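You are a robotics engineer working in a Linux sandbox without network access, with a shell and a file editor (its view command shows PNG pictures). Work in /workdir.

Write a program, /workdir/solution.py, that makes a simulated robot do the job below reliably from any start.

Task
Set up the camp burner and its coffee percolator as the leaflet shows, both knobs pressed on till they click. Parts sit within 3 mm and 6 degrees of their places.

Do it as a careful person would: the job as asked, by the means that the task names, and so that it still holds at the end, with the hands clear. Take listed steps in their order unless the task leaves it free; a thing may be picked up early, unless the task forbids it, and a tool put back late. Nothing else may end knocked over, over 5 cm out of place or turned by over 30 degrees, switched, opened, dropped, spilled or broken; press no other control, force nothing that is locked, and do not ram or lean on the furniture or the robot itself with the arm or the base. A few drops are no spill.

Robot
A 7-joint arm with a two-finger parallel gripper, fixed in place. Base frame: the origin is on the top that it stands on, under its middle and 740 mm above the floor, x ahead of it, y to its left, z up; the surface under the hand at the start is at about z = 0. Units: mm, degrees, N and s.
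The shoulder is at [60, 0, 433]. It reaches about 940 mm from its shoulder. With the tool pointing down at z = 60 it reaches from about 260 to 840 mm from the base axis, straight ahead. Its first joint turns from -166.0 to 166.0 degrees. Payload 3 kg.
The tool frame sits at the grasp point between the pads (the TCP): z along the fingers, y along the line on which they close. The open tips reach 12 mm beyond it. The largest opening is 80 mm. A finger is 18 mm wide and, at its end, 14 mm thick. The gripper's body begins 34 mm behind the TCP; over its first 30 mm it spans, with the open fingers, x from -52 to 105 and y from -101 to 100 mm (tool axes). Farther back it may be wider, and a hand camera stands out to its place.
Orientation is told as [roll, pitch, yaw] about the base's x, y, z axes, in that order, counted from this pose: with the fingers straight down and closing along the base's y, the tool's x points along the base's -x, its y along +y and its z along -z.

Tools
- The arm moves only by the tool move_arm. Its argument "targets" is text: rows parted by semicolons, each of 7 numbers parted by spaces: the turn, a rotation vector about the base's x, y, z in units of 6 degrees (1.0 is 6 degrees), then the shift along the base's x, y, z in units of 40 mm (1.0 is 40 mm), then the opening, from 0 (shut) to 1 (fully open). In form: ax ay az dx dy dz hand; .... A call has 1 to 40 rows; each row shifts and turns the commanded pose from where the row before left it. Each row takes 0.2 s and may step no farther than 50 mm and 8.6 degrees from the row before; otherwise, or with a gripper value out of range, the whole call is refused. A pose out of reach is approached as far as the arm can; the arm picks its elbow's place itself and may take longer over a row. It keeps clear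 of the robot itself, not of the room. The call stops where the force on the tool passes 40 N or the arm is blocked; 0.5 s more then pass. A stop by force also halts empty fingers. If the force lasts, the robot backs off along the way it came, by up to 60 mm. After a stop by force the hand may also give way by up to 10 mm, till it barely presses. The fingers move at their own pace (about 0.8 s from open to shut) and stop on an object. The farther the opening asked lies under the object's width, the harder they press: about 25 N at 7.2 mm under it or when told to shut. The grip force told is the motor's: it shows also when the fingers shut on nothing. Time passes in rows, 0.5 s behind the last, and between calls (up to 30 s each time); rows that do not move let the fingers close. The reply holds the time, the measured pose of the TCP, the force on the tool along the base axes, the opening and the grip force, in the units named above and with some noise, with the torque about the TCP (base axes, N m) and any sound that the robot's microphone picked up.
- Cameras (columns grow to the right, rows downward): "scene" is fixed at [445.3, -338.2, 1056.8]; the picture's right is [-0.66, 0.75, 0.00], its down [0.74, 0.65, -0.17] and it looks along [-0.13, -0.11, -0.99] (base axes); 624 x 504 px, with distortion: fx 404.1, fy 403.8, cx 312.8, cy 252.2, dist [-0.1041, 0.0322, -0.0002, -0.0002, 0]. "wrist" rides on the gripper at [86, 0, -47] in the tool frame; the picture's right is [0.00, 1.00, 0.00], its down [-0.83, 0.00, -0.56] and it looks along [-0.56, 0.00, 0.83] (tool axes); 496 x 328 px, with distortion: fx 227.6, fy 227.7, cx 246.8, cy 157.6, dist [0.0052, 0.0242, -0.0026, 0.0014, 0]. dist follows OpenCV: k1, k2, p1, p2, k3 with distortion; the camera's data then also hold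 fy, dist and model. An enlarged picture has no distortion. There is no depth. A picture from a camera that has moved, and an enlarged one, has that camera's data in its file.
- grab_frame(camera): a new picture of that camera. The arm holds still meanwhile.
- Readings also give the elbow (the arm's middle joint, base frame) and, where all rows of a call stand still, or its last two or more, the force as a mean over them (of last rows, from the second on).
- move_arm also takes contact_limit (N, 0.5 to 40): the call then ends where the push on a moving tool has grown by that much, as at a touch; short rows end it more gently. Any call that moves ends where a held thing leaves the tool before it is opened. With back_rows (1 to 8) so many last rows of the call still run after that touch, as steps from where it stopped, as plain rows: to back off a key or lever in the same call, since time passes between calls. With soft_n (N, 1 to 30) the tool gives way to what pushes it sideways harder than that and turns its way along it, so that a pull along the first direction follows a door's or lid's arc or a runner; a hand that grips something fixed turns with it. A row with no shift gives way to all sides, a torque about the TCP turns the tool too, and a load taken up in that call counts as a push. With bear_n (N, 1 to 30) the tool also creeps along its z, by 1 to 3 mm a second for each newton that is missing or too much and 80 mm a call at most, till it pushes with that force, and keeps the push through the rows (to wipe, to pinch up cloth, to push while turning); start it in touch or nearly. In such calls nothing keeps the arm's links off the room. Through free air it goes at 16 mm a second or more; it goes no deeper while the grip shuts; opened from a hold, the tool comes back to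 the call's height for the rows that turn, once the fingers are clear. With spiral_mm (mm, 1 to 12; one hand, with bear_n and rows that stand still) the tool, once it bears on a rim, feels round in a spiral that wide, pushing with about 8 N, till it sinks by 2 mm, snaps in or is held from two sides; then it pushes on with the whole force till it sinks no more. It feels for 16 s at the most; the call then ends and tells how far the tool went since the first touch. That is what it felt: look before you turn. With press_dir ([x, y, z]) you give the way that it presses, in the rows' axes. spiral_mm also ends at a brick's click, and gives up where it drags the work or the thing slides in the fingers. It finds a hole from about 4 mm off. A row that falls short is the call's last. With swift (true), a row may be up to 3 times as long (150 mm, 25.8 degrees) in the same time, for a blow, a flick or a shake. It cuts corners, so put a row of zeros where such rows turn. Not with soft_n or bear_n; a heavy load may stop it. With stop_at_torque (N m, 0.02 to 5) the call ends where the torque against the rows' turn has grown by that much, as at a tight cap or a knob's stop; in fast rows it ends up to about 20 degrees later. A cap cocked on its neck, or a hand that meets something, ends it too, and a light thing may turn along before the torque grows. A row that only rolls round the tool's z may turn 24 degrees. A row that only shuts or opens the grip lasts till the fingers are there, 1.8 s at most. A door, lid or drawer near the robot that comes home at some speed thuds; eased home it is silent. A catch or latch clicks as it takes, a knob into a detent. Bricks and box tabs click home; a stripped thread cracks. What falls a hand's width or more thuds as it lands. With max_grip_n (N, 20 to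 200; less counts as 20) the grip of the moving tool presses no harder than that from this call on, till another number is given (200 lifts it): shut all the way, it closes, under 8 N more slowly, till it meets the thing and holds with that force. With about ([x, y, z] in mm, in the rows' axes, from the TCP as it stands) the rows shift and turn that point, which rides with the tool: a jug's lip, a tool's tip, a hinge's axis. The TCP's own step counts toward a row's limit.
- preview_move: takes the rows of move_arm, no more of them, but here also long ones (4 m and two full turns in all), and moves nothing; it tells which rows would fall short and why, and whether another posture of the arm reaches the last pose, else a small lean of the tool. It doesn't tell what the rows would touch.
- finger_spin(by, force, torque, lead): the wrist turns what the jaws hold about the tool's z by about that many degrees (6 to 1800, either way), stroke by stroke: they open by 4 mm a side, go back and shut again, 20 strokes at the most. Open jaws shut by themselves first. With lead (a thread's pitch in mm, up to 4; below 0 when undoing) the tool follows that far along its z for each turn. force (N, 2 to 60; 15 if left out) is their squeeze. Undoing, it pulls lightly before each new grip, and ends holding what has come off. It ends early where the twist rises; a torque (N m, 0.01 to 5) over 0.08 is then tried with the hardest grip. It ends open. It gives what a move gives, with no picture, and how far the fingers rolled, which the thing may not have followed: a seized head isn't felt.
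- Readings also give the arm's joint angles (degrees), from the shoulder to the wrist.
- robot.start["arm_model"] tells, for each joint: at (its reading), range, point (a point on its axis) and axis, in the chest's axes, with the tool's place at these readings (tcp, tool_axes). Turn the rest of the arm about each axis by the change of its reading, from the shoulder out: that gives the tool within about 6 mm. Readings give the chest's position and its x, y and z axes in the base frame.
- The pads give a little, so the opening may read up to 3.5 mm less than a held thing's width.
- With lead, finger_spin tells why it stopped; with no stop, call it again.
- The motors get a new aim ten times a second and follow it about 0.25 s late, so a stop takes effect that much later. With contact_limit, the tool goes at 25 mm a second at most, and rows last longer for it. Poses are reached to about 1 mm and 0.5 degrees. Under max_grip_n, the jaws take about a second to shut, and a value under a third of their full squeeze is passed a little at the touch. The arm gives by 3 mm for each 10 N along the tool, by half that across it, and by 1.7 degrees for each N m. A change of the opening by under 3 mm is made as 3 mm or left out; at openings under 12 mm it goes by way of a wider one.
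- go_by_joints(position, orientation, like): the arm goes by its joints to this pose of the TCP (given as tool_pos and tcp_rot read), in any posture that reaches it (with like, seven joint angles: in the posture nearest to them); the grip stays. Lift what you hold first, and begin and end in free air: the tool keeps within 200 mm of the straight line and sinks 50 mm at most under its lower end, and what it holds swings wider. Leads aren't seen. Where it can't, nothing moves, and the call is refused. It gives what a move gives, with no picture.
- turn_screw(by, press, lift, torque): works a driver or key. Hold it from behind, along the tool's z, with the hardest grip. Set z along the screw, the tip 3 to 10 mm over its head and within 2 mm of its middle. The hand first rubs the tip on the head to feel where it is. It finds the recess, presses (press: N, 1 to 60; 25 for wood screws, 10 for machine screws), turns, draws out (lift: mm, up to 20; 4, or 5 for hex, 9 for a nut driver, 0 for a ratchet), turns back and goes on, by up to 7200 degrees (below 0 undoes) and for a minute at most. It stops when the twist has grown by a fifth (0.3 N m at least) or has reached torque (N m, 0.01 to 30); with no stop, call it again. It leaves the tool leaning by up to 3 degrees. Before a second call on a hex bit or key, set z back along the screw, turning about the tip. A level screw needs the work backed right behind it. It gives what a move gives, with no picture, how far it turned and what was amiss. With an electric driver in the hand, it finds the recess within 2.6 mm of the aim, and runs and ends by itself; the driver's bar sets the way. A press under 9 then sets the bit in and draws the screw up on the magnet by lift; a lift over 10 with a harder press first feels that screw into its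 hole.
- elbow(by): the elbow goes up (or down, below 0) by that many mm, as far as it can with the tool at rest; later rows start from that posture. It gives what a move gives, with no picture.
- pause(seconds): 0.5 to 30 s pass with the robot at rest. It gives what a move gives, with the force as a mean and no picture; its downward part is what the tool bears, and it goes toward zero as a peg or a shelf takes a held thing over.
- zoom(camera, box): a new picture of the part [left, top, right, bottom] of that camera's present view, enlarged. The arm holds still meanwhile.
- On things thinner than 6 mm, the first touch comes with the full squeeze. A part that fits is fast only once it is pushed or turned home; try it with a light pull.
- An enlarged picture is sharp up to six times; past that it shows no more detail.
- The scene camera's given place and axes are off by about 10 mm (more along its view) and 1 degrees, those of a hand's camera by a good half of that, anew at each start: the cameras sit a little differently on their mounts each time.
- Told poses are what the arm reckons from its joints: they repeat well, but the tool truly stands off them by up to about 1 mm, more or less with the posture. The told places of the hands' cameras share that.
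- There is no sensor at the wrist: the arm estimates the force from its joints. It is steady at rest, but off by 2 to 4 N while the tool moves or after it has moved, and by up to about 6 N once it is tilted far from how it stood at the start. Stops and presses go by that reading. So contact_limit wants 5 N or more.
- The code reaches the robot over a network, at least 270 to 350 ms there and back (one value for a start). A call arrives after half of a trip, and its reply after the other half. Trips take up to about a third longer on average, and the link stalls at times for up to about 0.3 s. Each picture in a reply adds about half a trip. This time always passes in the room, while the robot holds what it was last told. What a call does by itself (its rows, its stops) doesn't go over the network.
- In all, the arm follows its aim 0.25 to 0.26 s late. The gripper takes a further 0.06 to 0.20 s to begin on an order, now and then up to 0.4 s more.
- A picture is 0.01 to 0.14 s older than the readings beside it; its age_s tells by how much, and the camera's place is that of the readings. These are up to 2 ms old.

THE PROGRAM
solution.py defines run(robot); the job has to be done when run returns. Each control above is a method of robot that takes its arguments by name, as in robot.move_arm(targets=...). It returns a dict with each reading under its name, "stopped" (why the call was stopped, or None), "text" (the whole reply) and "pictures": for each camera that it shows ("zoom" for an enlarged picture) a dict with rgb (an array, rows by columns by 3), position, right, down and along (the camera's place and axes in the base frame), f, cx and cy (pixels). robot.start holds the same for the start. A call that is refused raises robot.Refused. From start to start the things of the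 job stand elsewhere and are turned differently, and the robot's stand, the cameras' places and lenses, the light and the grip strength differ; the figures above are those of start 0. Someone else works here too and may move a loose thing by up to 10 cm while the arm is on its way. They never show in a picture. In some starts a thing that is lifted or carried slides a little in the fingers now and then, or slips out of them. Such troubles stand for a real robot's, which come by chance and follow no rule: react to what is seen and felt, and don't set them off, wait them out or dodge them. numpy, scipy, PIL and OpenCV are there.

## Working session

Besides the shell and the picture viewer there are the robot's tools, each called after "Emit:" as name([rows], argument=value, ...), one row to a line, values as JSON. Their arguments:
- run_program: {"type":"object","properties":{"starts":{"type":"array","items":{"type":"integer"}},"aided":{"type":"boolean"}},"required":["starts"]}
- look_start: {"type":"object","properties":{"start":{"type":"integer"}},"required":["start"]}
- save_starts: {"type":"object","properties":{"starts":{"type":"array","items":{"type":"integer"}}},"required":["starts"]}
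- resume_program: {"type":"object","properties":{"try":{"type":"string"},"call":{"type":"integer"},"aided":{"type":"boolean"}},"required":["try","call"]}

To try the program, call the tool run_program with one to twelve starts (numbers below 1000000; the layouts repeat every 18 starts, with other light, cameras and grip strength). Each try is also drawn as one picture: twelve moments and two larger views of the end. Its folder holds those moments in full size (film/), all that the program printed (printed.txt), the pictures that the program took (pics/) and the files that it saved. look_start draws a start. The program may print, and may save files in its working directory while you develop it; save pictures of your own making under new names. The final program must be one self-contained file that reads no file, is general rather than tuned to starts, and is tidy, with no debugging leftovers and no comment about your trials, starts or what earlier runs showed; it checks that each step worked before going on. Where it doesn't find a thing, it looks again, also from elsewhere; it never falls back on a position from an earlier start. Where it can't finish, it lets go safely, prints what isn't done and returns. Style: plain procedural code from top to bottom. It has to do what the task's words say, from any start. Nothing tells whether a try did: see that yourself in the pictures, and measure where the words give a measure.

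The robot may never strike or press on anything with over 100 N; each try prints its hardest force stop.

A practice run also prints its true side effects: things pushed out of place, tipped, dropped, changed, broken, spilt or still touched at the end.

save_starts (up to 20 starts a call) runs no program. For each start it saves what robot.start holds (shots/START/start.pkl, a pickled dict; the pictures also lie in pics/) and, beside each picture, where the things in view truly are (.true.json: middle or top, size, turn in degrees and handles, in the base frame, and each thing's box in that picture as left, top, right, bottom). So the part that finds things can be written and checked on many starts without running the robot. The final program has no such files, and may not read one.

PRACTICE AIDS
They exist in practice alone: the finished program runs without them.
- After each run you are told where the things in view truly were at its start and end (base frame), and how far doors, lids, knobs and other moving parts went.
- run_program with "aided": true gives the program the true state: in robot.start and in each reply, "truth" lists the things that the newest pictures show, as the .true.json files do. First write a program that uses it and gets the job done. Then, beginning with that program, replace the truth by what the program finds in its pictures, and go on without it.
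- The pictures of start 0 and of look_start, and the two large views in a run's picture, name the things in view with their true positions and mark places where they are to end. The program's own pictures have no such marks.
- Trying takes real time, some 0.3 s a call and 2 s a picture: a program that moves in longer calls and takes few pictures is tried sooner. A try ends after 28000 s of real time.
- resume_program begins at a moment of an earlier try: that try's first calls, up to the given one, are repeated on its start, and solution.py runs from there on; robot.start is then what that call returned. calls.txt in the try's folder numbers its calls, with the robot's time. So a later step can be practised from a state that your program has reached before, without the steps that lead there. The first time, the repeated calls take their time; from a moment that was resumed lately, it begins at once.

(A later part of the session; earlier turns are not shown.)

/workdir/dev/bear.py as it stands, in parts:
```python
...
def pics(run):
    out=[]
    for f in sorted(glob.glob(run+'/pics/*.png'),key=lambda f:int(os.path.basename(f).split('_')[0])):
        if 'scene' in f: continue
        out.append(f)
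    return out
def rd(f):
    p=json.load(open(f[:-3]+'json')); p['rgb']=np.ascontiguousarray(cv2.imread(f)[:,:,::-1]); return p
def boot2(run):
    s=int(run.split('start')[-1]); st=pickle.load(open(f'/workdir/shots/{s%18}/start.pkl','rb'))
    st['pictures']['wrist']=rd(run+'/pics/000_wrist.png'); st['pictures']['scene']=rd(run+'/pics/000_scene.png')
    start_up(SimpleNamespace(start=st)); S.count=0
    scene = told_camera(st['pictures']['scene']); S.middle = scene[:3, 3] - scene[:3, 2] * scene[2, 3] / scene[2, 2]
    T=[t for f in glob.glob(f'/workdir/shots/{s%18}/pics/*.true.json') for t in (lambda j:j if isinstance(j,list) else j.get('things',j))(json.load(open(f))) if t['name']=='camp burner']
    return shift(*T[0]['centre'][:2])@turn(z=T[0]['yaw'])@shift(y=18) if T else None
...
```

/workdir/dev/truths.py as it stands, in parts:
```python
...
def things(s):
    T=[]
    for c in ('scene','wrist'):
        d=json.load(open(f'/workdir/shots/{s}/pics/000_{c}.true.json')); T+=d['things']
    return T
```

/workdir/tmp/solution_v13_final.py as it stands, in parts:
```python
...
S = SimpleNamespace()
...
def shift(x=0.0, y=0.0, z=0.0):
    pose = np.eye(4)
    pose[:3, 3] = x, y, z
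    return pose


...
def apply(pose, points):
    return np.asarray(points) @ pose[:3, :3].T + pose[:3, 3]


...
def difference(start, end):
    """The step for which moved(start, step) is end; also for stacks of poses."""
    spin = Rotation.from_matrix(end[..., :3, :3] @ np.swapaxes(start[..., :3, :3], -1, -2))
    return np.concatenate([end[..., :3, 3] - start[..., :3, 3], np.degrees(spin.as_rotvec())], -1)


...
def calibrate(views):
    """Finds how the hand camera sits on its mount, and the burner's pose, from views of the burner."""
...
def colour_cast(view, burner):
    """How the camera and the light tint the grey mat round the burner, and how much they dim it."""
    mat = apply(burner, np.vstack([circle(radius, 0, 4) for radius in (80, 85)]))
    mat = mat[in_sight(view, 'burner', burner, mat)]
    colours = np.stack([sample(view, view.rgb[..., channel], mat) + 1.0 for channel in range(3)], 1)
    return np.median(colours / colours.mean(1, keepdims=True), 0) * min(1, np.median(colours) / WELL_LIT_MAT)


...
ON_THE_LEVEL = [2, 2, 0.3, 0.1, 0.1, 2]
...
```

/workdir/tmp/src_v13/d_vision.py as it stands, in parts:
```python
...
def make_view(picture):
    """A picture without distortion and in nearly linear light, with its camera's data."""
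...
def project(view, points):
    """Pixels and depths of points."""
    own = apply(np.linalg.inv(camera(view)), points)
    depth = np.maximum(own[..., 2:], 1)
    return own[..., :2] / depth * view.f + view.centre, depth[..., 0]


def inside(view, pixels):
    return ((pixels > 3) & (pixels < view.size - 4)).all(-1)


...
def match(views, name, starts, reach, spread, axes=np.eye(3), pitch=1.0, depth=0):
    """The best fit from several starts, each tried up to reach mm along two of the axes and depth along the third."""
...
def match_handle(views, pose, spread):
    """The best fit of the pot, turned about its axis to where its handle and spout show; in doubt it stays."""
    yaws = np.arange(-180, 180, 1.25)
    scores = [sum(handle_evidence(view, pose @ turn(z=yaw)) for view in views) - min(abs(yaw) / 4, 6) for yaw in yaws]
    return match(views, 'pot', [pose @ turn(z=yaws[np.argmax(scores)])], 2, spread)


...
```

View /workdir/tmp/m.png

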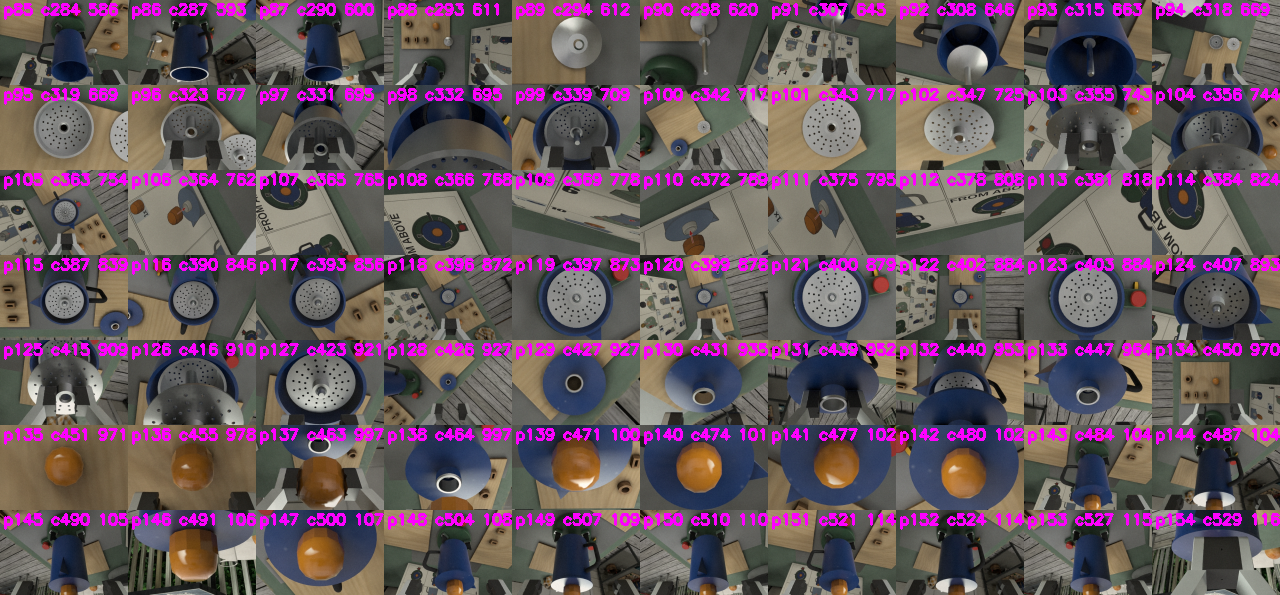

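```bash
cd /workdir && cat > tmp/k2.py <<'E'
src=open('/workdir/dev/bear.py').read().split("if __name__")[0]; exec(src)
def note(*a): pass
run='/workdir/runs/078_start225'; B=boot2(run); F=pics(run)[1:]
Z=[f for f in F if 'zoom' in f][:5]; V=[make_view(rd(f)) for f in Z]; S.things['burner']=B; calibrate(V); S.cast=colour_cast(V[0],S.things['burner']); print(S.cast)
seatp=S.things['burner']@shift(z=78)
for n in range(85,len(F)+1):
    S.width=80; v=make_view(rd(F[n-1]))
    if v.f>700: continue
    px=project(v,apply(seatp,[(55,0,80)]))[0]
    if not inside(v,px).all(): continue
    p,q,_=match([v],'pot',[seatp],8,ON_THE_LEVEL); p,q,_=match_handle([v],p,ON_THE_LEVEL)
    if q>.5: print(n,os.path.basename(F[n-1]),'q %.2f'%q,difference(seatp,p).round(1))
E
timeout 300 python3 tmp/k2.py; grep -n "def match_handle" -A16 src/d_vision.py; grep -n "'pot'" src/b_models.py; grep -n "POT\b\|POT =\|HANDLE\|SPOUT" -A3 src/b_models.py | head -40
```

```text
[0.95018051 0.94857143 0.9       ]
85 327_zoom.png q 0.70 [-0.6 -0.9 -0.   0.  -0.   0.1]
86 330_zoom.png q 0.76 [-0.6  0.   0.1 -0.1  0.  -0.1]
87 333_zoom.png q 0.73 [-1.1 -0.1 -0.1 -0.  -0.1 -0. ]
91 351_zoom.png q 0.71 [-0.1  0.2 -0.1 -0.  -0.   0.3]
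92 352_zoom.png q 0.67 [ 0.4  0.4  0.   0.  -0.2  0.2]
93 360_zoom.png q 0.62 [-0.2 -0.4  0.3 -0.  -0.2  0.1]
97 377_zoom.png q 0.57 [-0.2  0.2  0.   0.1  0.1  0.3]
99 385_zoom.png q 0.52 [-0.   0.  -0.2  0.   0.   0.3]
104 403_zoom.png q 0.54 [-0.3 -0.7  0.5 -0.  -0.2 -0. ]
105 410_wrist.png q 0.93 [-0.1 -0.1 -0.  -0.  -0.   0.2]
115 436_zoom.png q 0.80 [-0.5  0.2 -0.1 -0.   0.1  0.3]
116 439_zoom.png q 0.74 [ 0.  -0.6 -0.1 -0.1 -0.1  0.2]
117 443_zoom.png q 0.73 [ 0.6  0.6 -0.1  0.1 -0.1  0.2]
118 446_wrist.png q 0.78 [ 0.2  0.1 -0.  -0.   0.   0.3]
120 449_wrist.png q 0.77 [ 0.1 -0.1 -0.  -0.   0.   0.2]
122 452_wrist.png q 0.79 [ 0.2  0.8 -0.   0.   0.   0.3]
124 457_zoom.png q 0.59 [-0.7 -0.4 -0.   0.  -0.2  0.2]
128 477_wrist.png q 0.76 [ 0.7 -1.1  0.  -0.  -0.   0.4]
131 491_zoom.png q 0.55 [-0.6  0.1  0.2 -0.   0.   0.2]
132 492_zoom.png q 0.58 [-0.8  0.   0.3 -0.1  0.1  0.2]
143 537_zoom.png q 0.55 [ -1.    3.7   0.   -0.    0.  -11. ]
144 540_zoom.png q 0.53 [ -1.6   4.6   0.   -0.    0.  -11.1]
145 543_zoom.png q 0.54 [ -1.9   4.2   0.1  -0.   -0.1 -11.3]
148 558_zoom.png q 0.54 [-0.9  3.   0.1 -0.   0.  -9.8]
149 561_zoom.png q 0.53 [ -1.2   4.3   0.   -0.    0.  -10. ]
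150 564_zoom.png q 0.56 [ -1.7   3.6   0.   -0.   -0.1 -10.2]
151 576_zoom.png q 0.54 [ 0.9  1.8  0.1  0.   0.  -9.9]
152 579_zoom.png q 0.53 [  0.5   2.8   0.   -0.    0.  -10.1]
153 582_zoom.png q 0.54 [  0.    2.7   0.1  -0.   -0.1 -10.1]
279:def match_handle(views, pose, spread):
280-    """The best fit of the pot, turned about its axis to where its handle and spout show; in doubt it stays."""
281-    yaws = np.arange(-180, 180, 1.25)
282-    scores = [sum(handle_evidence(view, pose @ turn(z=yaw)) for view in views) - min(abs(yaw) / 4, 6) for yaw in yaws]
283-    return match(views, 'pot', [pose @ turn(z=yaws[np.argmax(scores)])], 2, spread)
284-
285-
286-def stances(view, name, pose, feet, most_lean=0):
287-    """Poses with the foot at given heights, level or leaning, that keep a part's main rim on its line of sight."""
288-    eye, height = camera(view)[:3, 3], MAIN_RIM[kind(name)]
289-    sight = apply(pose, (0, 0, height)) - eye
290-    step = min(7, 330 / SKINS[kind(name)][:, 2].max())
291-    leans = [turn(*axis) for lean in np.arange(step, most_lean, step) for axis in circle(lean, 0, 1.2 * step)]
292-    return [shift(*(eye + sight * (foot + lean[2, 2] * height - eye[2]) / sight[2])) @ lean
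293-            @ turn(z=heading(pose)) @ shift(z=-height) for lean in leans or [np.eye(4)] for foot in feet]
294-
295-
76:    'pot': [
```

```bash
cd /workdir && python3 tmp/seq.py 078_start225 131 142 4; sed -n 70,92p src/b_models.py; grep -n "^def feel" -B32 -A22 src/c_arm.py; sed -n 266,284p src/d_vision.py; cat build.py; ls dev
```

```text
154 154
        *[rectangle(*half, 48, slot) for slot in SLOTS for half in ((12, 6.5), (9.85, 3.85))]],
    'gas knob': [turned([(0, 9), (3.6, 9), (3.6, 0), (14, 0), (14, 14), (12, 16), (0, 16)], (2, 3, 4, 5), (3,))],
    'burner head': [turned([(0, 0), (7.6, 0), (9, 1.4), (9, 13), (24, 16), (24, 26), (18.4, 26), (16.9, 24.3),
                            (16.9, 19), (0, 19)], (1, 4, 5, 6, 7, 8), (2, 4))],
    'burner cap': [turned([(0, 0), (15, 0), (16, 1), (16, 6), (25, 6), (25, 13.7), (22, 16), (0, 16)], (1, 4), (4, 5))],
    'support': [slab([(-8, 0), (8, 0), (8, 54), (3, 54), (-1.5, 44), (-23, 44), (-23, 39), (-8, 30)], 2)],
    'pot': [
        turned([(0, 0), (47.6, 0), (43, 120), (41.2, 120), (40, 118.5), (44.6, 4), (31, 4), (31, 10), (28.2, 10),
                (25.7, 7), (25.7, 4), (0, 4)], (1, 2, 4), (1,)),
        *tube([(43, 104), (70, 104), (78, 95.5), (78, 51.5), (46, 35)], 4.5),
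        slab([(-43, 116), (-59, 117), (-44, 82)], 1.5, drawn=False),
        *[creases([(-41.8, side, 117), (-62.3, 0, 119), (-45.5, 0, 74)]) for side in (-10.7, 10.7)]],
    'pump stem': [turned([(0, 0), (25, 0), (25, 3), (3.5, 13.5), (3.5, 62), (8, 62), (8, 65), (3.5, 65), (3.5, 119),
                          (2.5, 120), (0, 120)], (1, 2, 6, 9), (3, 7))],
    'stem foot': [turned([(0, 0), (25, 0), (25, 3), (0, 15)], (1, 2))],
    'basket': [turned([(3.9, 0), (35, 0), (35, 38), (32.4, 38), (32.4, 2), (7, 2), (7, 36), (5.2, 36), (3.9, 34.7)],
                      (1, 2, 3, 6, 7), (1, 5))],
    'spreader plate': [turned([(3.9, 0), (35, 0), (35, 2.5), (8.5, 2.5), (8.5, 12), (5.4, 12), (3.9, 10.5)],
                              (1, 2, 3, 4, 5), (3,))],
    'lid': [turned([(9.8, 6), (12.7, 6), (35.6, 6), (35.6, 0), (38, 0), (39, 1), (39, 6), (45, 6), (45, 8.5),
                    (12.9, 10), (12.9, 20.5), (12, 22), (9.8, 22)], (0, 1, 3, 7, 8, 11, 12), (9,))],
    'lid knob': [turned([(0, 12), (13.2, 12), (13.2, 0), (17.6, 0), (17.6, 13), (16, 20), (12, 24), (5, 26), (0, 26)],
                        (2, 3, 4), (3, 4))],
185-    for first in range(0, len(poses), 40):
186-        part = poses[first:first + 40]
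187-        rows = as_rows(part)
188-        S.aim = part[-1]
189-        if not take_readings(S.robot.move_arm(targets=rows, **options)) or S.aim is S.tool:
190-            return False
191-    return True
192-
193-
194-def swing(pose, posture):
195-    """Goes by the joints to a tool pose nearby, in the given posture; False if the arm couldn't."""
196-    angles = Rotation.from_matrix((pose @ DOWN.T)[:3, :3]).as_euler('xyz', degrees=True)
197-    try:
198-        reply = S.robot.go_by_joints(position=pose[:3, 3].tolist(), orientation=angles.tolist(),
199-                                     like=np.degrees(posture).tolist())
200-    except S.robot.Refused:
201-        return False
202-    S.aim = pose
203-    return take_readings(reply) and S.aim is pose
204-
205-
206-def line(start, end, pace):
207-    step = difference(start, end)
208-    count = int(max(np.linalg.norm(step[:3]), np.linalg.norm(step[3:]) * 4) / pace) + 1
209-    return [moved(start, step * (index + 1) / count) for index in range(count)]
210-
211-
212-def glide(goal, pace=8.0):
213-    """A short straight move, and a moment for the arm to come to rest."""
214-    return follow(line(S.aim, goal, pace) + [goal] * 2)
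215-
216-
217:def feel(goal, limit=6.0, pace=3.0):
218-    """A slow straight move that ends at a touch; False if it touched."""
219-    return follow(line(S.aim, goal, pace), contact_limit=limit)
220-
221-
222-def rise(height):
223-    return glide(shift(z=height) @ S.aim, 6)
224-
225-
226-def set_opening(width):
227-    S.opening = float(np.clip(width, 0, 80))
228-    return follow([S.aim])
229-
230-
231-def way_out(tool, joints):
232-    """The tool pose, at the given one or a little to a side, from which the way up is the most roomy."""
233-    scores, aside = [], np.vstack([np.zeros(3), circle(25, 0, 18), circle(50, 0, 30)])
234-    stages = (0, 0), (0.3, 0), (0.6, 0), (1, 0), (1, 30), (1, 60), (1, 100), (1, 140)
235-    for step in aside:
236-        way = np.array([shift(*step * share + [0, 0, height]) @ tool for share, height in stages])
237-        reached, miss = solve(way, joints)
238-        room = np.minimum(free_room(way, reached), 20)
239-        scores.append(room.mean() + 3 * room[1:].min() - np.linalg.norm(step) / 20 - miss[3])
def handle_evidence(view, pose):
    """By how much the edges of the pot's dark handle and blue spout that a view shows outweigh those that it lacks."""
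    eye = apply(np.linalg.inv(pose), camera(view)[:3, 3])
    points, directions = outline(SHAPES['pot'][1:], eye, 2.5)
    pixels, normals, depth = edge_pixels(view, pose, points, directions)
    per_mm, across = view.f / np.median(depth), 2 * unit(np.cross(directions, points - eye))
    offsets, clear = nearest_edges(view, pixels, normals, 2 * per_mm)
    dark, blue = (sample(view, painted(view, name), apply(pose, [points + across, points - across])).any(0)
                  for name in ('support', 'pot'))
    found = clear * np.exp(-0.5 * (offsets / per_mm) ** 2) * np.where(points[:, 0] > 0, dark, blue)
    return (found - 0.3) @ in_sight(view, 'pot', pose, apply(pose, points))


def match_handle(views, pose, spread):
    """The best fit of the pot, turned about its axis to where its handle and spout show; in doubt it stays."""
    yaws = np.arange(-180, 180, 1.25)
    scores = [sum(handle_evidence(view, pose @ turn(z=yaw)) for view in views) - min(abs(yaw) / 4, 6) for yaw in yaws]
    return match(views, 'pot', [pose @ turn(z=yaws[np.argmax(scores)])], 2, spread)

#!/usr/bin/env python3
"""build.py final | build.py [dev files...]"""
import sys,glob,re
src=''.join(open(f).read() for f in sorted(glob.glob('/workdir/src/*.py')))
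if sys.argv[1:]==['final']:
    src=''.join(l for l in src.splitlines(True) if not l.rstrip().endswith('#dev'))
else:
    src+='\n'+''.join(open('/workdir/dev/'+f).read()+'\n' for f in ['hooks.py']+sys.argv[1:])
open('/workdir/solution.py','w').write(src); compile(src,'solution.py','exec'); print(len(src.splitlines()),'lines')
base0.py
bear.py
bear2.py
bear3.py
dims.py
exp1.py
exp2.py
exp3.py
exp4.py
exp5.py
hooks.py
job1.py
job10.py
job11.py
job5.py
job6.py
job7.py
job8.py
job9.py
kin0.py
off.py
plan_sim.py
resumed.py
survey1.py
topple.py
truths.py
vis0.py
x1.py
```

View /workdir/tmp/m.png

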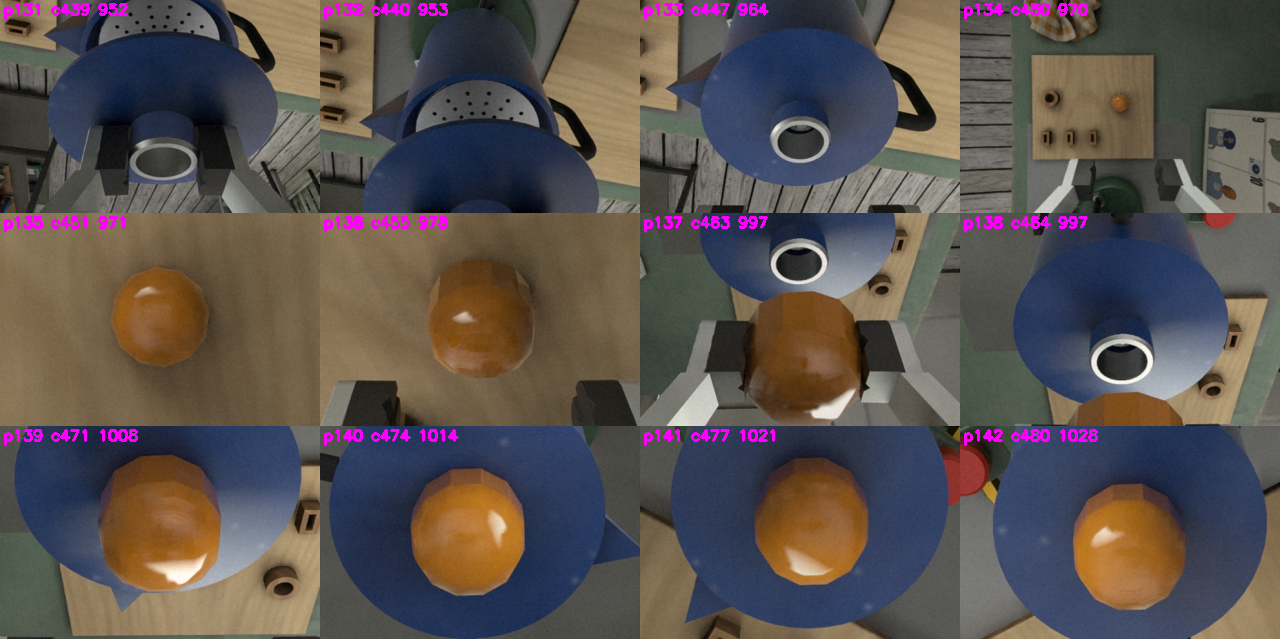

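```bash
cd /workdir && cat dev/resumed.py dev/hooks.py dev/truths.py; echo ------; cat dev/job11.py; echo -----; cat dev/off.py; grep -l "pot_nudges" tmp/*.py dev/*.py; grep -n "^def search" -A32 src/e_find.py
```

```text
@guarded
def run(robot):
    places=[]
    places.append([288.9, -271.0, 192.3])
    case=np.linalg.norm(np.subtract(places,robot.start.get('tool_pos',0)),axis=1).argmin()
    if case==0:
        restore(robot,'eJzNWXlYU0fXZwkEkFUW61JcQGVRqoCKgswVLLxKRUV5FYrGrCQQkpAFRcStIMXGBbmiVApWrSBSBEWoVpmLUlELiuICggXZBUpwQasIvjfJva31Bcr3Pd8f3zzPZO6cc2bmN2fOLOdkO+Vg76caqhSL2skpXDafhfrLdRgyHl+KrsNJugyZWMAWo3K9ULpkUrhAyEDlo9S0SVw2nYXKDYgaky5C5foSmUgkFEsnzUbZch2mUCaQon7e+Bedz5egfphcRyqWSbloLCrXFgg3or7ItiiOMsl1OGK2hIuPKaeEinl4V1YCWYQo2onGFIrZThEyvpRHF4vp0ajckCZmM4UCCd4TU4omo3IdlSQqpwpYapFk1E8jHvXWZKAJaABq56fpR/Gj7EK5FnIdljRaxFY20uK4oYlfq/nack0P1N/ff+l7PKl+/DSkKCPRe3vDYcv8iDgF1Pi543j5jc6fudbJptRp10B5wQsj/YoJ2FLFKOqnHpaX3quSAgRSfNPTc4w97OIOVwW+BwtD1fKQapU+sSxulMcTor8U48/7Fjv5IBrDph6A4jDkVCafxwxns9BEuTadF4FyzblWyglyP/n79CbhgO0WdaVZTrsPXHcq6BY23eBWEGx0Lz0DShK2PXTUlCApR1IWZqR3gYKOxtdr19yHkdEXGdmWVSDR++jkgzvEmMuCF1yXL6rAsmxJ0F6Dk7CSNtf26uZueI1VO2FDFm+EgIUitoAnCEV9SQa+7rxQrhSfga5EKFN+4Quty8Gtgi1QGgNVzObIpPgUlWSRTMJVf1Jwm5AOMl9qvGq2blPt900fqL4BJi3iLoEm96BbQHLI1JRmaHtrl8/LPAqyL/Jojse6Svh628EIL34H+K00g5b96hZUodTl8yJ4Uslg3ftpqdUpiqx5s210qy5GlIjrr2O86T/0QaIEH/MfdMa8eHrrIriwLIsS56eHfMy3cWY/RASN8LeE99c8BvSQomaDwCQnI8zxVnt28ncaiBqYiBclHAKYthpYllqt/n+ux7epeDKLQYaiuyjTuUWYirjdBVPRf99FyHkRfD+sohxP+xMQ1ab8d5Sav5+pll+0Y0i6ql0OMY4LB3NVFlUx6glR6JvYI5nOf5tT/KjmY1Y/3oDftXAUsUEKQHJqHRoofauq4IBG3PTPT5yBBVG+JWaR3UCcl6PtuaMGjN/xR5o17AL8LR4bNU+XgZqGnXPu3WkFrROeNs9Lvwbz8m3S951vgWZ67kurc2+BvRNTkOlmCiAW/15gtXUZfG839YT9KW+4LdixQ6fHB7Jj7o3H97facPSVVkmTCoX8YbfikgVHUWWb8/y7ix985gCwzogeiPep0tDpGKRN/41+90IH8P25i5HKs+Pd+qn68QofqFLxXA727lz20uQsbxB8rvznXTiGGgKDSrXJspFtRQqDLmEPAlNbvYM++dheyKQ2RCkX38USVHk36EikdAFr2AmTAw8O6OMxhpL774mMVE6FWUcsZAgHOzP+f+HkUoZDuCktrbIfNwnHt4+aC9+ugmMnJktOrVgCK7+oaL28bgty8KfpJVB7NfghxxJ5hcuhggPb7Zs44LT+6geoeSg2exq21sh1CcgMPZo2pYUDqwNls17jcs2M7zvDuDX/gJQ8xflsOofPHl6XBa3tWg/qFaB0qbz18qlCSPax+pji62ObNyEEHZByJH++3YpcmdgEGwrBOpOjRReaA0eGVFv0Dyuun7KB6kPvApzDC+qL9j2G78zT6vp148H81/N8XGPikCLkoFdK0mOQ8dX0gL20LtA5a8XJQJgMn1FTz3ga0DFz2emkAwX2MEGrx+v5+hTQn5MQOWpAARKy/83huFojI0PJ5w2/f5b4r4tRrrqmETuPnldWXNCVyChmBsEXglNdydU7kbnNkfLTlkeLK58v9ujD5WTyVO3gKDrs61n+3WedYsyDJjArYQaBpqhO/aAoOt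gYeazoD1yuhNl1e8aNEaL84AU3HFaHV2rLJCwVfkJYaKE7PXlVyBbkBGmZBSpLhcmEhd47YZgmz9uAkZY5V22p8CFhoXuva+zfM2nR/xCry7BYYyxfWigP2MtfRt2yX+AHfSZZBM5x9YCrec29WWsliEF34dy1C/yAQe+7z5Vyn6T9UvLS3QB43VnSdrdPgtkGvLLe6eIBbPXuvXgebgCbvkmrUMol5R+yrSiZODKsFDGdGf6/gjnnreSx3byhYR7PnFAy5zfRkDDrnjxOdYMjhKmHG6n6mT8c1FOvSvMG8K69r+WXgd97PR04qxeH+AeAmVf0rZeLZYivT/8fzw71Fhfvd+xQQrhBO/jwyXFn2G1dc+/ODDa2QbPoW4Z/AFwfmbho63Fn8HWR4xFlf2YtzZGB1pNGBlUXv9rC/+F4agutXH8P77jlbPfA7tfroUiWsLTJKxquudobxzJNRG67BNfGU2ig2vm3PuWWKi3pnpKBIOBg/eYY+RYe1pwzEN28KBr8UjhOsvkYAp/UwdqHuNwdSUWn7tsR6tRYIhLjrhLuI4n4dOlgt/FfgDl901HlGTD6h2ehhitvFifdWAITWtbCSzqT0y9eT0QothkvJ4queDLLJKlKzf7yiR6rDFkMna98j6V2SDHbX7fGJbasBT06e88UI4vB9MtpM5X9XVn6aIHNHyMDzNUdDuFlCxN9aWc3tL58iDo+thJ+7aUVe2G8D1yVasemS7cgPqk3Z5rFVoIjt3tnCHG5e9TUSH1/FvhMb9dPZdNDsfjAzNoLtoHQ6uCyF7rODKCIzrJ4gyPUOFqUwIEj3fki3OWbJJGyh/eGrjJ/TFfalbnngxBnQyfgm93x9mVYALwetKI47XA4Mr8+/IVBZofnnYRLOQ7/UgA2F2W1vboJRFm1bdXtK7GqmMuJBb8GgH0LEoNaX92E873LVtrjclqbkjWaa81Hpk3qcAjd189+oVyfrKzTJ/JNV8NEQpu3GqonOuDaFLn1x+ePWQ02a9n2Kc/HKkKb7nY3MmZPC8UmXBLNW6jlA6Z4tAeXLmfBbkKb431mrGdBv5Eh1BkOYXdv4axZ+HpuWb7dJBJfT/ItIjl7wX4mbQtibbK4K6yzG4ya5im3weXItwj8IsAxwy4S2+xRuP1ZDAsanAqPNtRd++dbRLCe83LghwUjXG/ypHcedr0f/2wUeNLwAajP/PZi3cQIaPhj8NYwg254qsGB8uSiGLlkv0PDx6AbNOamj2PqboL122KL2nH5WOz0N3t6xZhzzdxLbgdioLFb8elb+K22cpsnM/tAIGgyjD38edfUEWGV4b4uncEffpsnOSS5TftDAaqPdpcquCf/fDad2xjCYW7YghB0QMqR/G6bEy++wpd9KADDA/xIqZR/dGHqtq9aXD6vHrxxClp579dOgIhYtPmehUDlohiLkR3Up9v2rusEtq++9Dl8vh7mP++4HbftqhpGjwijJJ/5KUx87U9YnbvHVhruUECV16jPHZE+5bphQp5gcHeYCAN09HX8nCdphYUypImhkwoKxl1psJn/C+yPu/njpyJd5LZ7Tl6mVx1IzGAvW2PzCLCig9/uqXhKOAwbeSwp98NQBUcoZg7nM6l83fIuYtF61LNJvaF2DnUiVEGv4bRadHuWyFD4pvj9+3U+DpEd8G5/s0GlTiNMU3YTHYjklFJKlJcRcvpbkePCAKBRuNSDsvFLqKESuAE0WJ5LrsVsALPid12qwNuFleWenxbZAdxUPrzvEMbxkVZHqXDS2GKxUDy8t/Rs7p46HA2tEmk7dY0Gr79eOna3JAqU2TqOGYg1wpDwskul4zeA5Ffi3EZcrmbWtfMvx0mhUFGxoqpCF6PLzEw386Jg6+bLeY7TpOBAkKd7GS63aIlFn70PdWRoKUz6oIEgcklK1t9vOzZRAZzf2KQ4rOwBaXyPLjdT0oAieCzWoBuSbE5uu4+213b1k0i1naVCESq3kDB5omgniYgu5dH5TrRIrozPR+V6i9l8ukygijza71C5y7oEz19uKqKL6QwhX8hj0SRMOo7DF6xwvm4tPz/wdx6Xx5GivpjXbm+jA9+Mxo88XoSIz2MOGjmxUkVOPpVr8Vz/imJyJw8Sw/TS09TQ0MYnMwrPBnjWwrM+nk2JUpug6xM8Zd0Iz3gzDROiVNb1iFJJMyYUpEnQtYi6NlFqEf1rEnVTohz1gQyVqOvi2ZD4phJ1kk4leBRibGOipBDjkjxjQpbyAU2DkNEg6kq++i4RsHmhXIZQPKRiwybiwNWaUypSi0Ck/CY1pkHUtT/QgCZBUyLXwbPZB6iUdFPiW8mzILROakSfaG9A9KdPtKF+MBNDYqbKNpYE35hYESOCr/w2/0BbSiyjCSwWxNimRFa2Nyf4JkSfVE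LWkujHkGin1hw7UoZbvlAwuObUJ4YXhuvC+cgjanZcPViY1zinvaAdPtm5KTbkfA08Ozvni6DyKCypPOMXgWsnuHDVLmd85iHQW3zwndf9BqhtPabusq8M2721epRhUzswdO748kBFFawIfhWcvPMJRE7H3F5lIMMMJ22y8lK0g2/e6Z4Mc78DjSZP2Ll/QiOs+1fw+44aCTbDyjL7u7Z6oFlZZUgtWwf8msrWxl7uhPVbTtTL36zBHmR1Coz6G4CZaUbu5PZimNj1djH/YQesLXyU88YsBOOfyZlT0XoThExoVdhvvg69L02OCczthlPC5bBiqQ+2L8M1ZHZHE/CY+dUJJ++rcEJb1oVMtB2a5PLPvkxkYmZa5dLnBm3AZlWi+QGvSpivGXI06VQzTHOc/9n4vQIstqk3I8m2DSAbG4J6zmEwxurmu9xzLfDOA81zx4zDMYfjZ5MG1rSC/twfppTk/wR3z5vTWHu2FSaZZBVNH83FPChpiMvsZjBuK9Xp1oka+JaisfHJohYIFx0ukkbwMbHNFJ/70Y3AhDsQvsa7GmZf2Or+xKYNHio6l5zGDcXWLNx1cyz1PmhYoBvtMLcF9o6pck9NaIHlq2zKgmtxv+f2sXHfVjYA83h/tk9YLZxx8uAJk11t0Gn5V5bPH3Ow32btMS44/wi4ezIufr/kMXRPtqnOn/gUWhT20lfWMbD3iXWl/jMegQrh+BW7bt+BmTOPeO653Ql7zqYmTDVYi71bWfFltEsdcKUfYZX4VsIX8Z3uDHknnDVuNPcCKwjrT3vzO9hfDZavOjRZO70anskNQsc+7oB2Y+f/urAoBDtwxJlumVID+rNqf+/dWwMz8zc8v8DpgE3vvo9+Z0PDnF3cd7esbAQd/bm0u/96AEMffb7uKdYGv3Za1hqrYGMv3fYYuvk3AjQ6hrOn7gEMG6hZtf9oG5x6nB1wZR4HUx/8TCHusAnog92Pmn+dE96GOh9sHvV1FSoUDhbrsYon26zVJDb8/3VWIxeoLg/2JtTPSm5Ak4rpAgn+qonAr6PRtCi2WMreRJMKaaSQv3wsSSXPRlVddfn4y6k00VAvMDPinxIvU82/Hq/kLUrGAMlYHxltI6NqZFyLjF/J79Wkr14jQcrveow5uTEc67Gm3RzA66s/lb65WyvCyHgNGZf5mE9GH8goA+nkk8486UOTvvKEnSZzzJ5FIcs6KVnZmlFY+brNgbmvw5Et9Eu2IVwJRnqJpDeoU5xi8dkhJlK/ofCieToPC1+RWs825iKijDazzmNzsPn++mb6G3cipQ6ZXxyROxL/fQhYvAjUT0tOFRBa9DOT60fwBDQG/gAbzEi01I8SU3I4Ep76CI6gb/rHluRE/wbEiCMTS7nKfy4kPCkbTZQxZE7/AdOQ1OA=')
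        p,j=plan_route(shift(0,-30,30)@S.tool@turn(z=40)); t=S.now; print(all(map(swing,p[::-3][::-1],j[::-3][::-1])),len(p),S.now-t,np.degrees(S.joints-j[-1]).round(1),difference(S.tool,p[-1]).round(1))
        print(all(n in S.built or install(n) for n in STEPS[:6]), S.built); rise(60)
    finish()

import pickle,time as _time,base64,zlib
np.set_printoptions(suppress=True,linewidth=200)
S.held=None; S.built=[]; S.count=0; S.calls=0; S.truth={}; S.now=0; S.records=[]; S.states={}; S.logfile=None; S.t0=_time.time()
NAMES={'camp burner':'burner','pot support':'support','coffee pot':'pot','coffee basket':'basket','pot lid':'lid','percolator leaflet':'leaflet'}
def note(*a):
    if S.logfile: print('%6.1f %4.0f c%d p%d'%(S.now,_time.time()-S.t0,S.calls,S.count),*a,file=S.logfile,flush=True)
def true_pose(t):
    n=NAMES.get(t['name'],t['name']); h=t['size'][2]
    T=shift(*t['centre'])@turn(z=t['yaw'])@shift(z=-h/2)
    return T@{'burner':shift(y=18),'pot':shift(x=-10.6),'support':shift(x=7.5),'leaflet':shift(y=-96)}.get(n,np.eye(4))
def learn(truth):
    S.fresh=truth or []
    for t in truth or []:
        n=NAMES.get(t['name'],t['name'])
        if n=='support':
            old=[k for k in S.truth if kind(k)==n and np.linalg.norm(np.subtract(S.truth[k]['centre'],t['centre']))<15]
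            n=old[0] if old else 'support %d'%(1+sum(kind(k)==n for k in S.truth))
        if t.get('size'):
            if n in S.truth and kind(n)!=kind(S.held or '') and kind(n) not in map(kind,S.built[-1:]) and np.linalg.norm(np.subtract(S.truth[n]['centre'],t['centre']))>5: note('  TRUTH MOVED',n,S.truth[n]['centre'],'->',t['centre'],'tilt',t['tilt'])
            S.truth[n]=t
def error(name,pose):
    if name=='full rack': name='support'
    T=[t for t in getattr(S,'fresh',[]) if NAMES.get(t['name'],t['name'])==kind(name)] or [t for k,t in S.truth.items() if kind(k)==kind(name)]
    if not T: return 'at %s tilt %.0f'%(pose[:3,3].round(),tilt(pose))
    c=apply(pose,({'pot':10.6,'support':-7.5,'burner':0}.get(kind(name),0),-18 if name=='burner' else 0,T[0]['size'][2]/2)); t=min(T,key=lambda t:np.linalg.norm(c-t['centre']))
    return 'err %s tilt %.0f/%d%s%s'%((c-t['centre']).round(1),tilt(pose),t['tilt'],' yaw %.0f'%((heading(pose)-t['yaw']+180)%360-180) if kind(name) in KEYED else '',' WRONG' if np.linalg.norm(c-t['centre'])>8 else '')
SKIP=('robot','records','states','logfile','t0')
def state(): return pickle.dumps({k:v for k,v in vars(S).items() if k not in SKIP})
class Spy:
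    def __init__(s,robot):
        s.r=robot; s.start=robot.start; s.Refused=robot.Refused; learn(robot.start.get('truth')); S.logfile=open('log.txt','w')
    def __getattr__(s,name):
        def call(**k):
            S.states[S.calls]=state()
            r=getattr(s.r,name)(**k); S.now=r.get('time',S.now); S.calls+=1
            if r.get('pictures'):
                S.count+=1; learn(r.get('truth'))
                S.records.append(dict(number=S.count,camera=k.get('camera'),truth=r.get('truth'),width=S.width,held=S.held,grip=S.grip,things=dict(S.things),built=list(S.built),mount=S.mount,mount_error=S.mount_error,tool=S.tool))
            if 'tool_pos' in r:
                text=r['text'].split(']]')[-1].replace('\n',' ').strip()
                text=text.replace('the force on the tool changed by as much as was asked; the commanded pose now lies on the','touch').replace('stopped in row','row')
                text=__import__('re').sub(r'stops so far: \d+, the hardest at \d+ N ?','',text).strip()
                if text and not r.get('pictures'): note('  <',name,r['tool_pos'],r['ft_force'],r['gripper_width'],text[:text.find('touch')+5] if 'touch' in text else text[:300])
            return r
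        return call
def save(): pickle.dump(dict(records=S.records,states=S.states,truth=S.truth,things=S.things,mount_error=S.mount_error),open('log.pkl','wb'))
def finish():
    S.robot.grab_frame(camera='scene'); note('END')
def restore(robot,blob):
    vars(S).update(pickle.loads(zlib.decompress(base64.b64decode(blob)))); S.robot=Spy(robot); S.robot.start=dict(robot.start,pictures={'wrist':dict(rgb=np.zeros((328,496,3)),f=227.6,cx=246.8,cy=157.6)})
    for k,v in dict(sought=[],fallen={},refuted=[],pushed=[],tight=False,cast=np.ones(3)).items(): vars(S).setdefault(k,v)
    S.fallen={k:v if v.ndim==2 else shift(*v-CENTRES[kind(k)]) for k,v in S.fallen.items()}
    if 'table' not in vars(S): S.table=shift(*S.middle)@turn(z=heading(S.things['leaflet']))
    if 'tool_pos' in robot.start: take_readings(robot.start); S.aim=S.tool
def guarded(f):
    def g(robot):
        try: f(robot)
        except BaseException:
            import traceback; note(traceback.format_exc()); raise
        finally: save()
    return g
run=guarded(run)
import json,pickle,numpy as np
def things(s):
    T=[]
    for c in ('scene','wrist'):
        d=json.load(open(f'/workdir/shots/{s}/pics/000_{c}.true.json')); T+=d['things']
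    return T
------
@guarded
def run(robot):
    robot=Spy(robot); start_up(robot); note('BEARINGS',get_bearings(),error('burner',S.things['burner']),'%.2f'%heading(S.things['burner'])); search()
    S.tabletop = Delaunay([pose[:2, 3] for name, pose in S.things.items() if name not in ('stand', 'robot')]+ list(apply(S.things['leaflet'], [(-200, 0, 0), (200, 0, 0)])[:, :2]))
    note('CLEAR',clear_round_burner())
    rise(60); finish()
-----
import os; os.environ['OMP_NUM_THREADS']=os.environ['OPENBLAS_NUM_THREADS']='1'
import glob,json,pickle,sys
sys.path.insert(0,'/workdir')
from mont import mont
exec(''.join(open(f).read() for f in sorted(glob.glob('/workdir/src/*.py')))+open('/workdir/dev/hooks.py').read())
cv2.setNumThreads(1)
def boot(s):
    st=pickle.load(open(f'/workdir/shots/{s%18}/start.pkl','rb')); start_up(SimpleNamespace(start=st))
def load(run,only=None):
    run=run if '/' in run else '/workdir/runs/'+run
    boot(int(run.split('start')[-1])); L=pickle.load(open(run+'/log.pkl','rb')); S.truth=L['truth']; S.mount_error=L['mount_error']; S.final=L['things']
    files=[f for f in sorted(glob.glob(run+'/pics/*.png'),key=lambda f:int(os.path.basename(f).split('_')[0])) if not os.path.basename(f).startswith('000')]; V=[]
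    for f,r in zip(files,L['records']):
        if only is not None and r["number"] not in only: continue
        p=json.load(open(f[:-3]+'json')); p['rgb']=cv2.imread(f)[:,:,::-1]; S.mount=r['mount']; S.width=r['width']; S.held=r['held']; S.grip=r['grip']; S.count=r['number']
        v=make_view(p); v.on_hand=r['camera']=='wrist'; v.rec=r; v.wide=not f.endswith('zoom.png'); V.append(v)
    S.held=None; return V
def drawn(v,items,sc=1,text=''):
    im=cv2.resize(np.ascontiguousarray(v.rgb[:,:,::-1]),None,fx=sc,fy=sc,interpolation=cv2.INTER_CUBIC)
    for n,T in items:
        X,_=visible_edges(v,n,T,5/sc)
        for a in project(v,apply(T,X))[0]: cv2.circle(im,tuple(np.round((a*sc+(sc-1)/2)*16).astype(int)),14,(0,255,0),-1,cv2.LINE_AA,4)
    cv2.putText(im,text,(3,16),0,0.55,(255,0,255),2); return im
SURVEYS=sorted(glob.glob('/workdir/runs/01[23]_start*'),key=lambda r:int(r.split('start')[-1]))
tmp/e4.py
tmp/r3.py
tmp/solution_v11_final.py
tmp/solution_v12_final.py
tmp/solution_v13_final.py
212:def search():
213-    """Looks where parts have fallen, then from place to place, until every part is known.
214-
215-    In the last round, a part that is still missing may lie any way up.
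216-    """
217-    for name, guess in list(S.fallen.items()):
218-        if name in S.sought and look_at(middle_of(name, guess) * [1, 1, 0], 380):
219-            scan(snapshot())
220-        locate(name, guess, 28)
221-    for least, hopeful, span in ((0.57, 0.42, 420), (0.5, 0.3, 350), (0.5, 0.3, 480)):
222-        for place in apply(S.table, STATIONS):
223-            if S.sought and look_at(place * [1, 1, 0], span):
224-                scan(snapshot(), least, hopeful)
225-        if span == 350:
226-            S.fallen = {name: S.fallen.get(name, shift(*S.middle)) for name in S.sought if name != 'full rack'}
227-
228-
229-def look_again(name, least=0.45):
230-    """Measures a loose part anew in an enlarged view, or forgets it if it has gone from its place."""
231-    known = S.things[name]
232-    pose, score = measure_loose(close_up(skin_of(name, known), 15), name, known)
233-    note('look', name, '%.2f' % score, error(name, pose))  #dev
234-    if score > least * (0.6 if name in HOLDERS or astray(known) else 1):
235-        S.things[name] = pose
236-    else:
237-        lose(name, known)
238-    return name in S.things
239-
240-
241-def review(view):
242-    """Checks that the loose parts in a wide view are still in their places."""
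243-    for name in SEATS:
244-        if name in S.things and name not in S.built and share_in_sight(view, name, S.things[name]) > 0.9:
```

```bash
cd /workdir && cat tmp/r3.py; echo; ls runs/*/log.pkl | sed 's/_start.*//' | uniq -c | tail -14; grep -n "'stand'\|'robot'" src/*.py; nproc
```

```text
exec(open('/workdir/tmp/m1.py').read())
boot(0); seen=set()
for yaw in (-40,40):
    t=shift(x=46.4, z=30) @ turn(z=180 + yaw) @ DOWN @ turn(y=-44) @ shift(9, 14 * np.sign(yaw), -12); print(np.hypot(*apply(t,lattice((-9,9),(-14,14),[12]))[:,:2].T).round(1))
for r in sorted(glob.glob('/workdir/runs/06[67]_*')):
    s=int(r[-3:])
    if s%18 in seen: continue
    seen.add(s%18); P=pickle.load(open(r+'/log.pkl','rb')); state_of(os.path.basename(r),max(P['states'])); out=''; S.aim=S.tool; S.width=0
    far=unit(S.middle-S.base)
    for a in range(-180,180,30):
        d=turn(z=a)[:3,:3]@far; carry_along('pot',shift(*2.5*d)@seat_of('pot')); n=pot_nudges()
        ok=[x for x in n[:2] if plan_route(shift(*37*x[1])@x[0]) is not None]
        out+=' %2d'%np.degrees(np.arccos(min(1,ok[0][1]@d))).round() if ok else '  R' if n else '  -'
    print('%2d:'%(s%18),out)

      1 runs/055
      1 runs/056
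      1 runs/057
      1 runs/058
      1 runs/059
      4 runs/061
      1 runs/062
      1 runs/063
     12 runs/064
      1 runs/065
     12 runs/066
     11 runs/067
      4 runs/072
      4 runs/075
src/b_models.py:94:    'stand': [block(-260, 90, 203, 75, 100, shift(y=72))],
src/b_models.py:95:    'robot': [turned([(0, 100), (95, 100), (95, 480), (0, 480)]), block(-160, 0, 95, 100, 150)],
src/b_models.py:187:LARGE = ('stand', 'robot', 'leaflet')
src/c_arm.py:22:    S.things, S.table = {'stand': shift(*S.base), 'robot': shift(*S.base)}, None
src/c_arm.py:133:    points = obstacles(['robot', S.held])
src/f_job.py:728:    S.tabletop = Delaunay([pose[:2, 3] for name, pose in S.things.items() if name not in ('stand', 'robot')]
2
```

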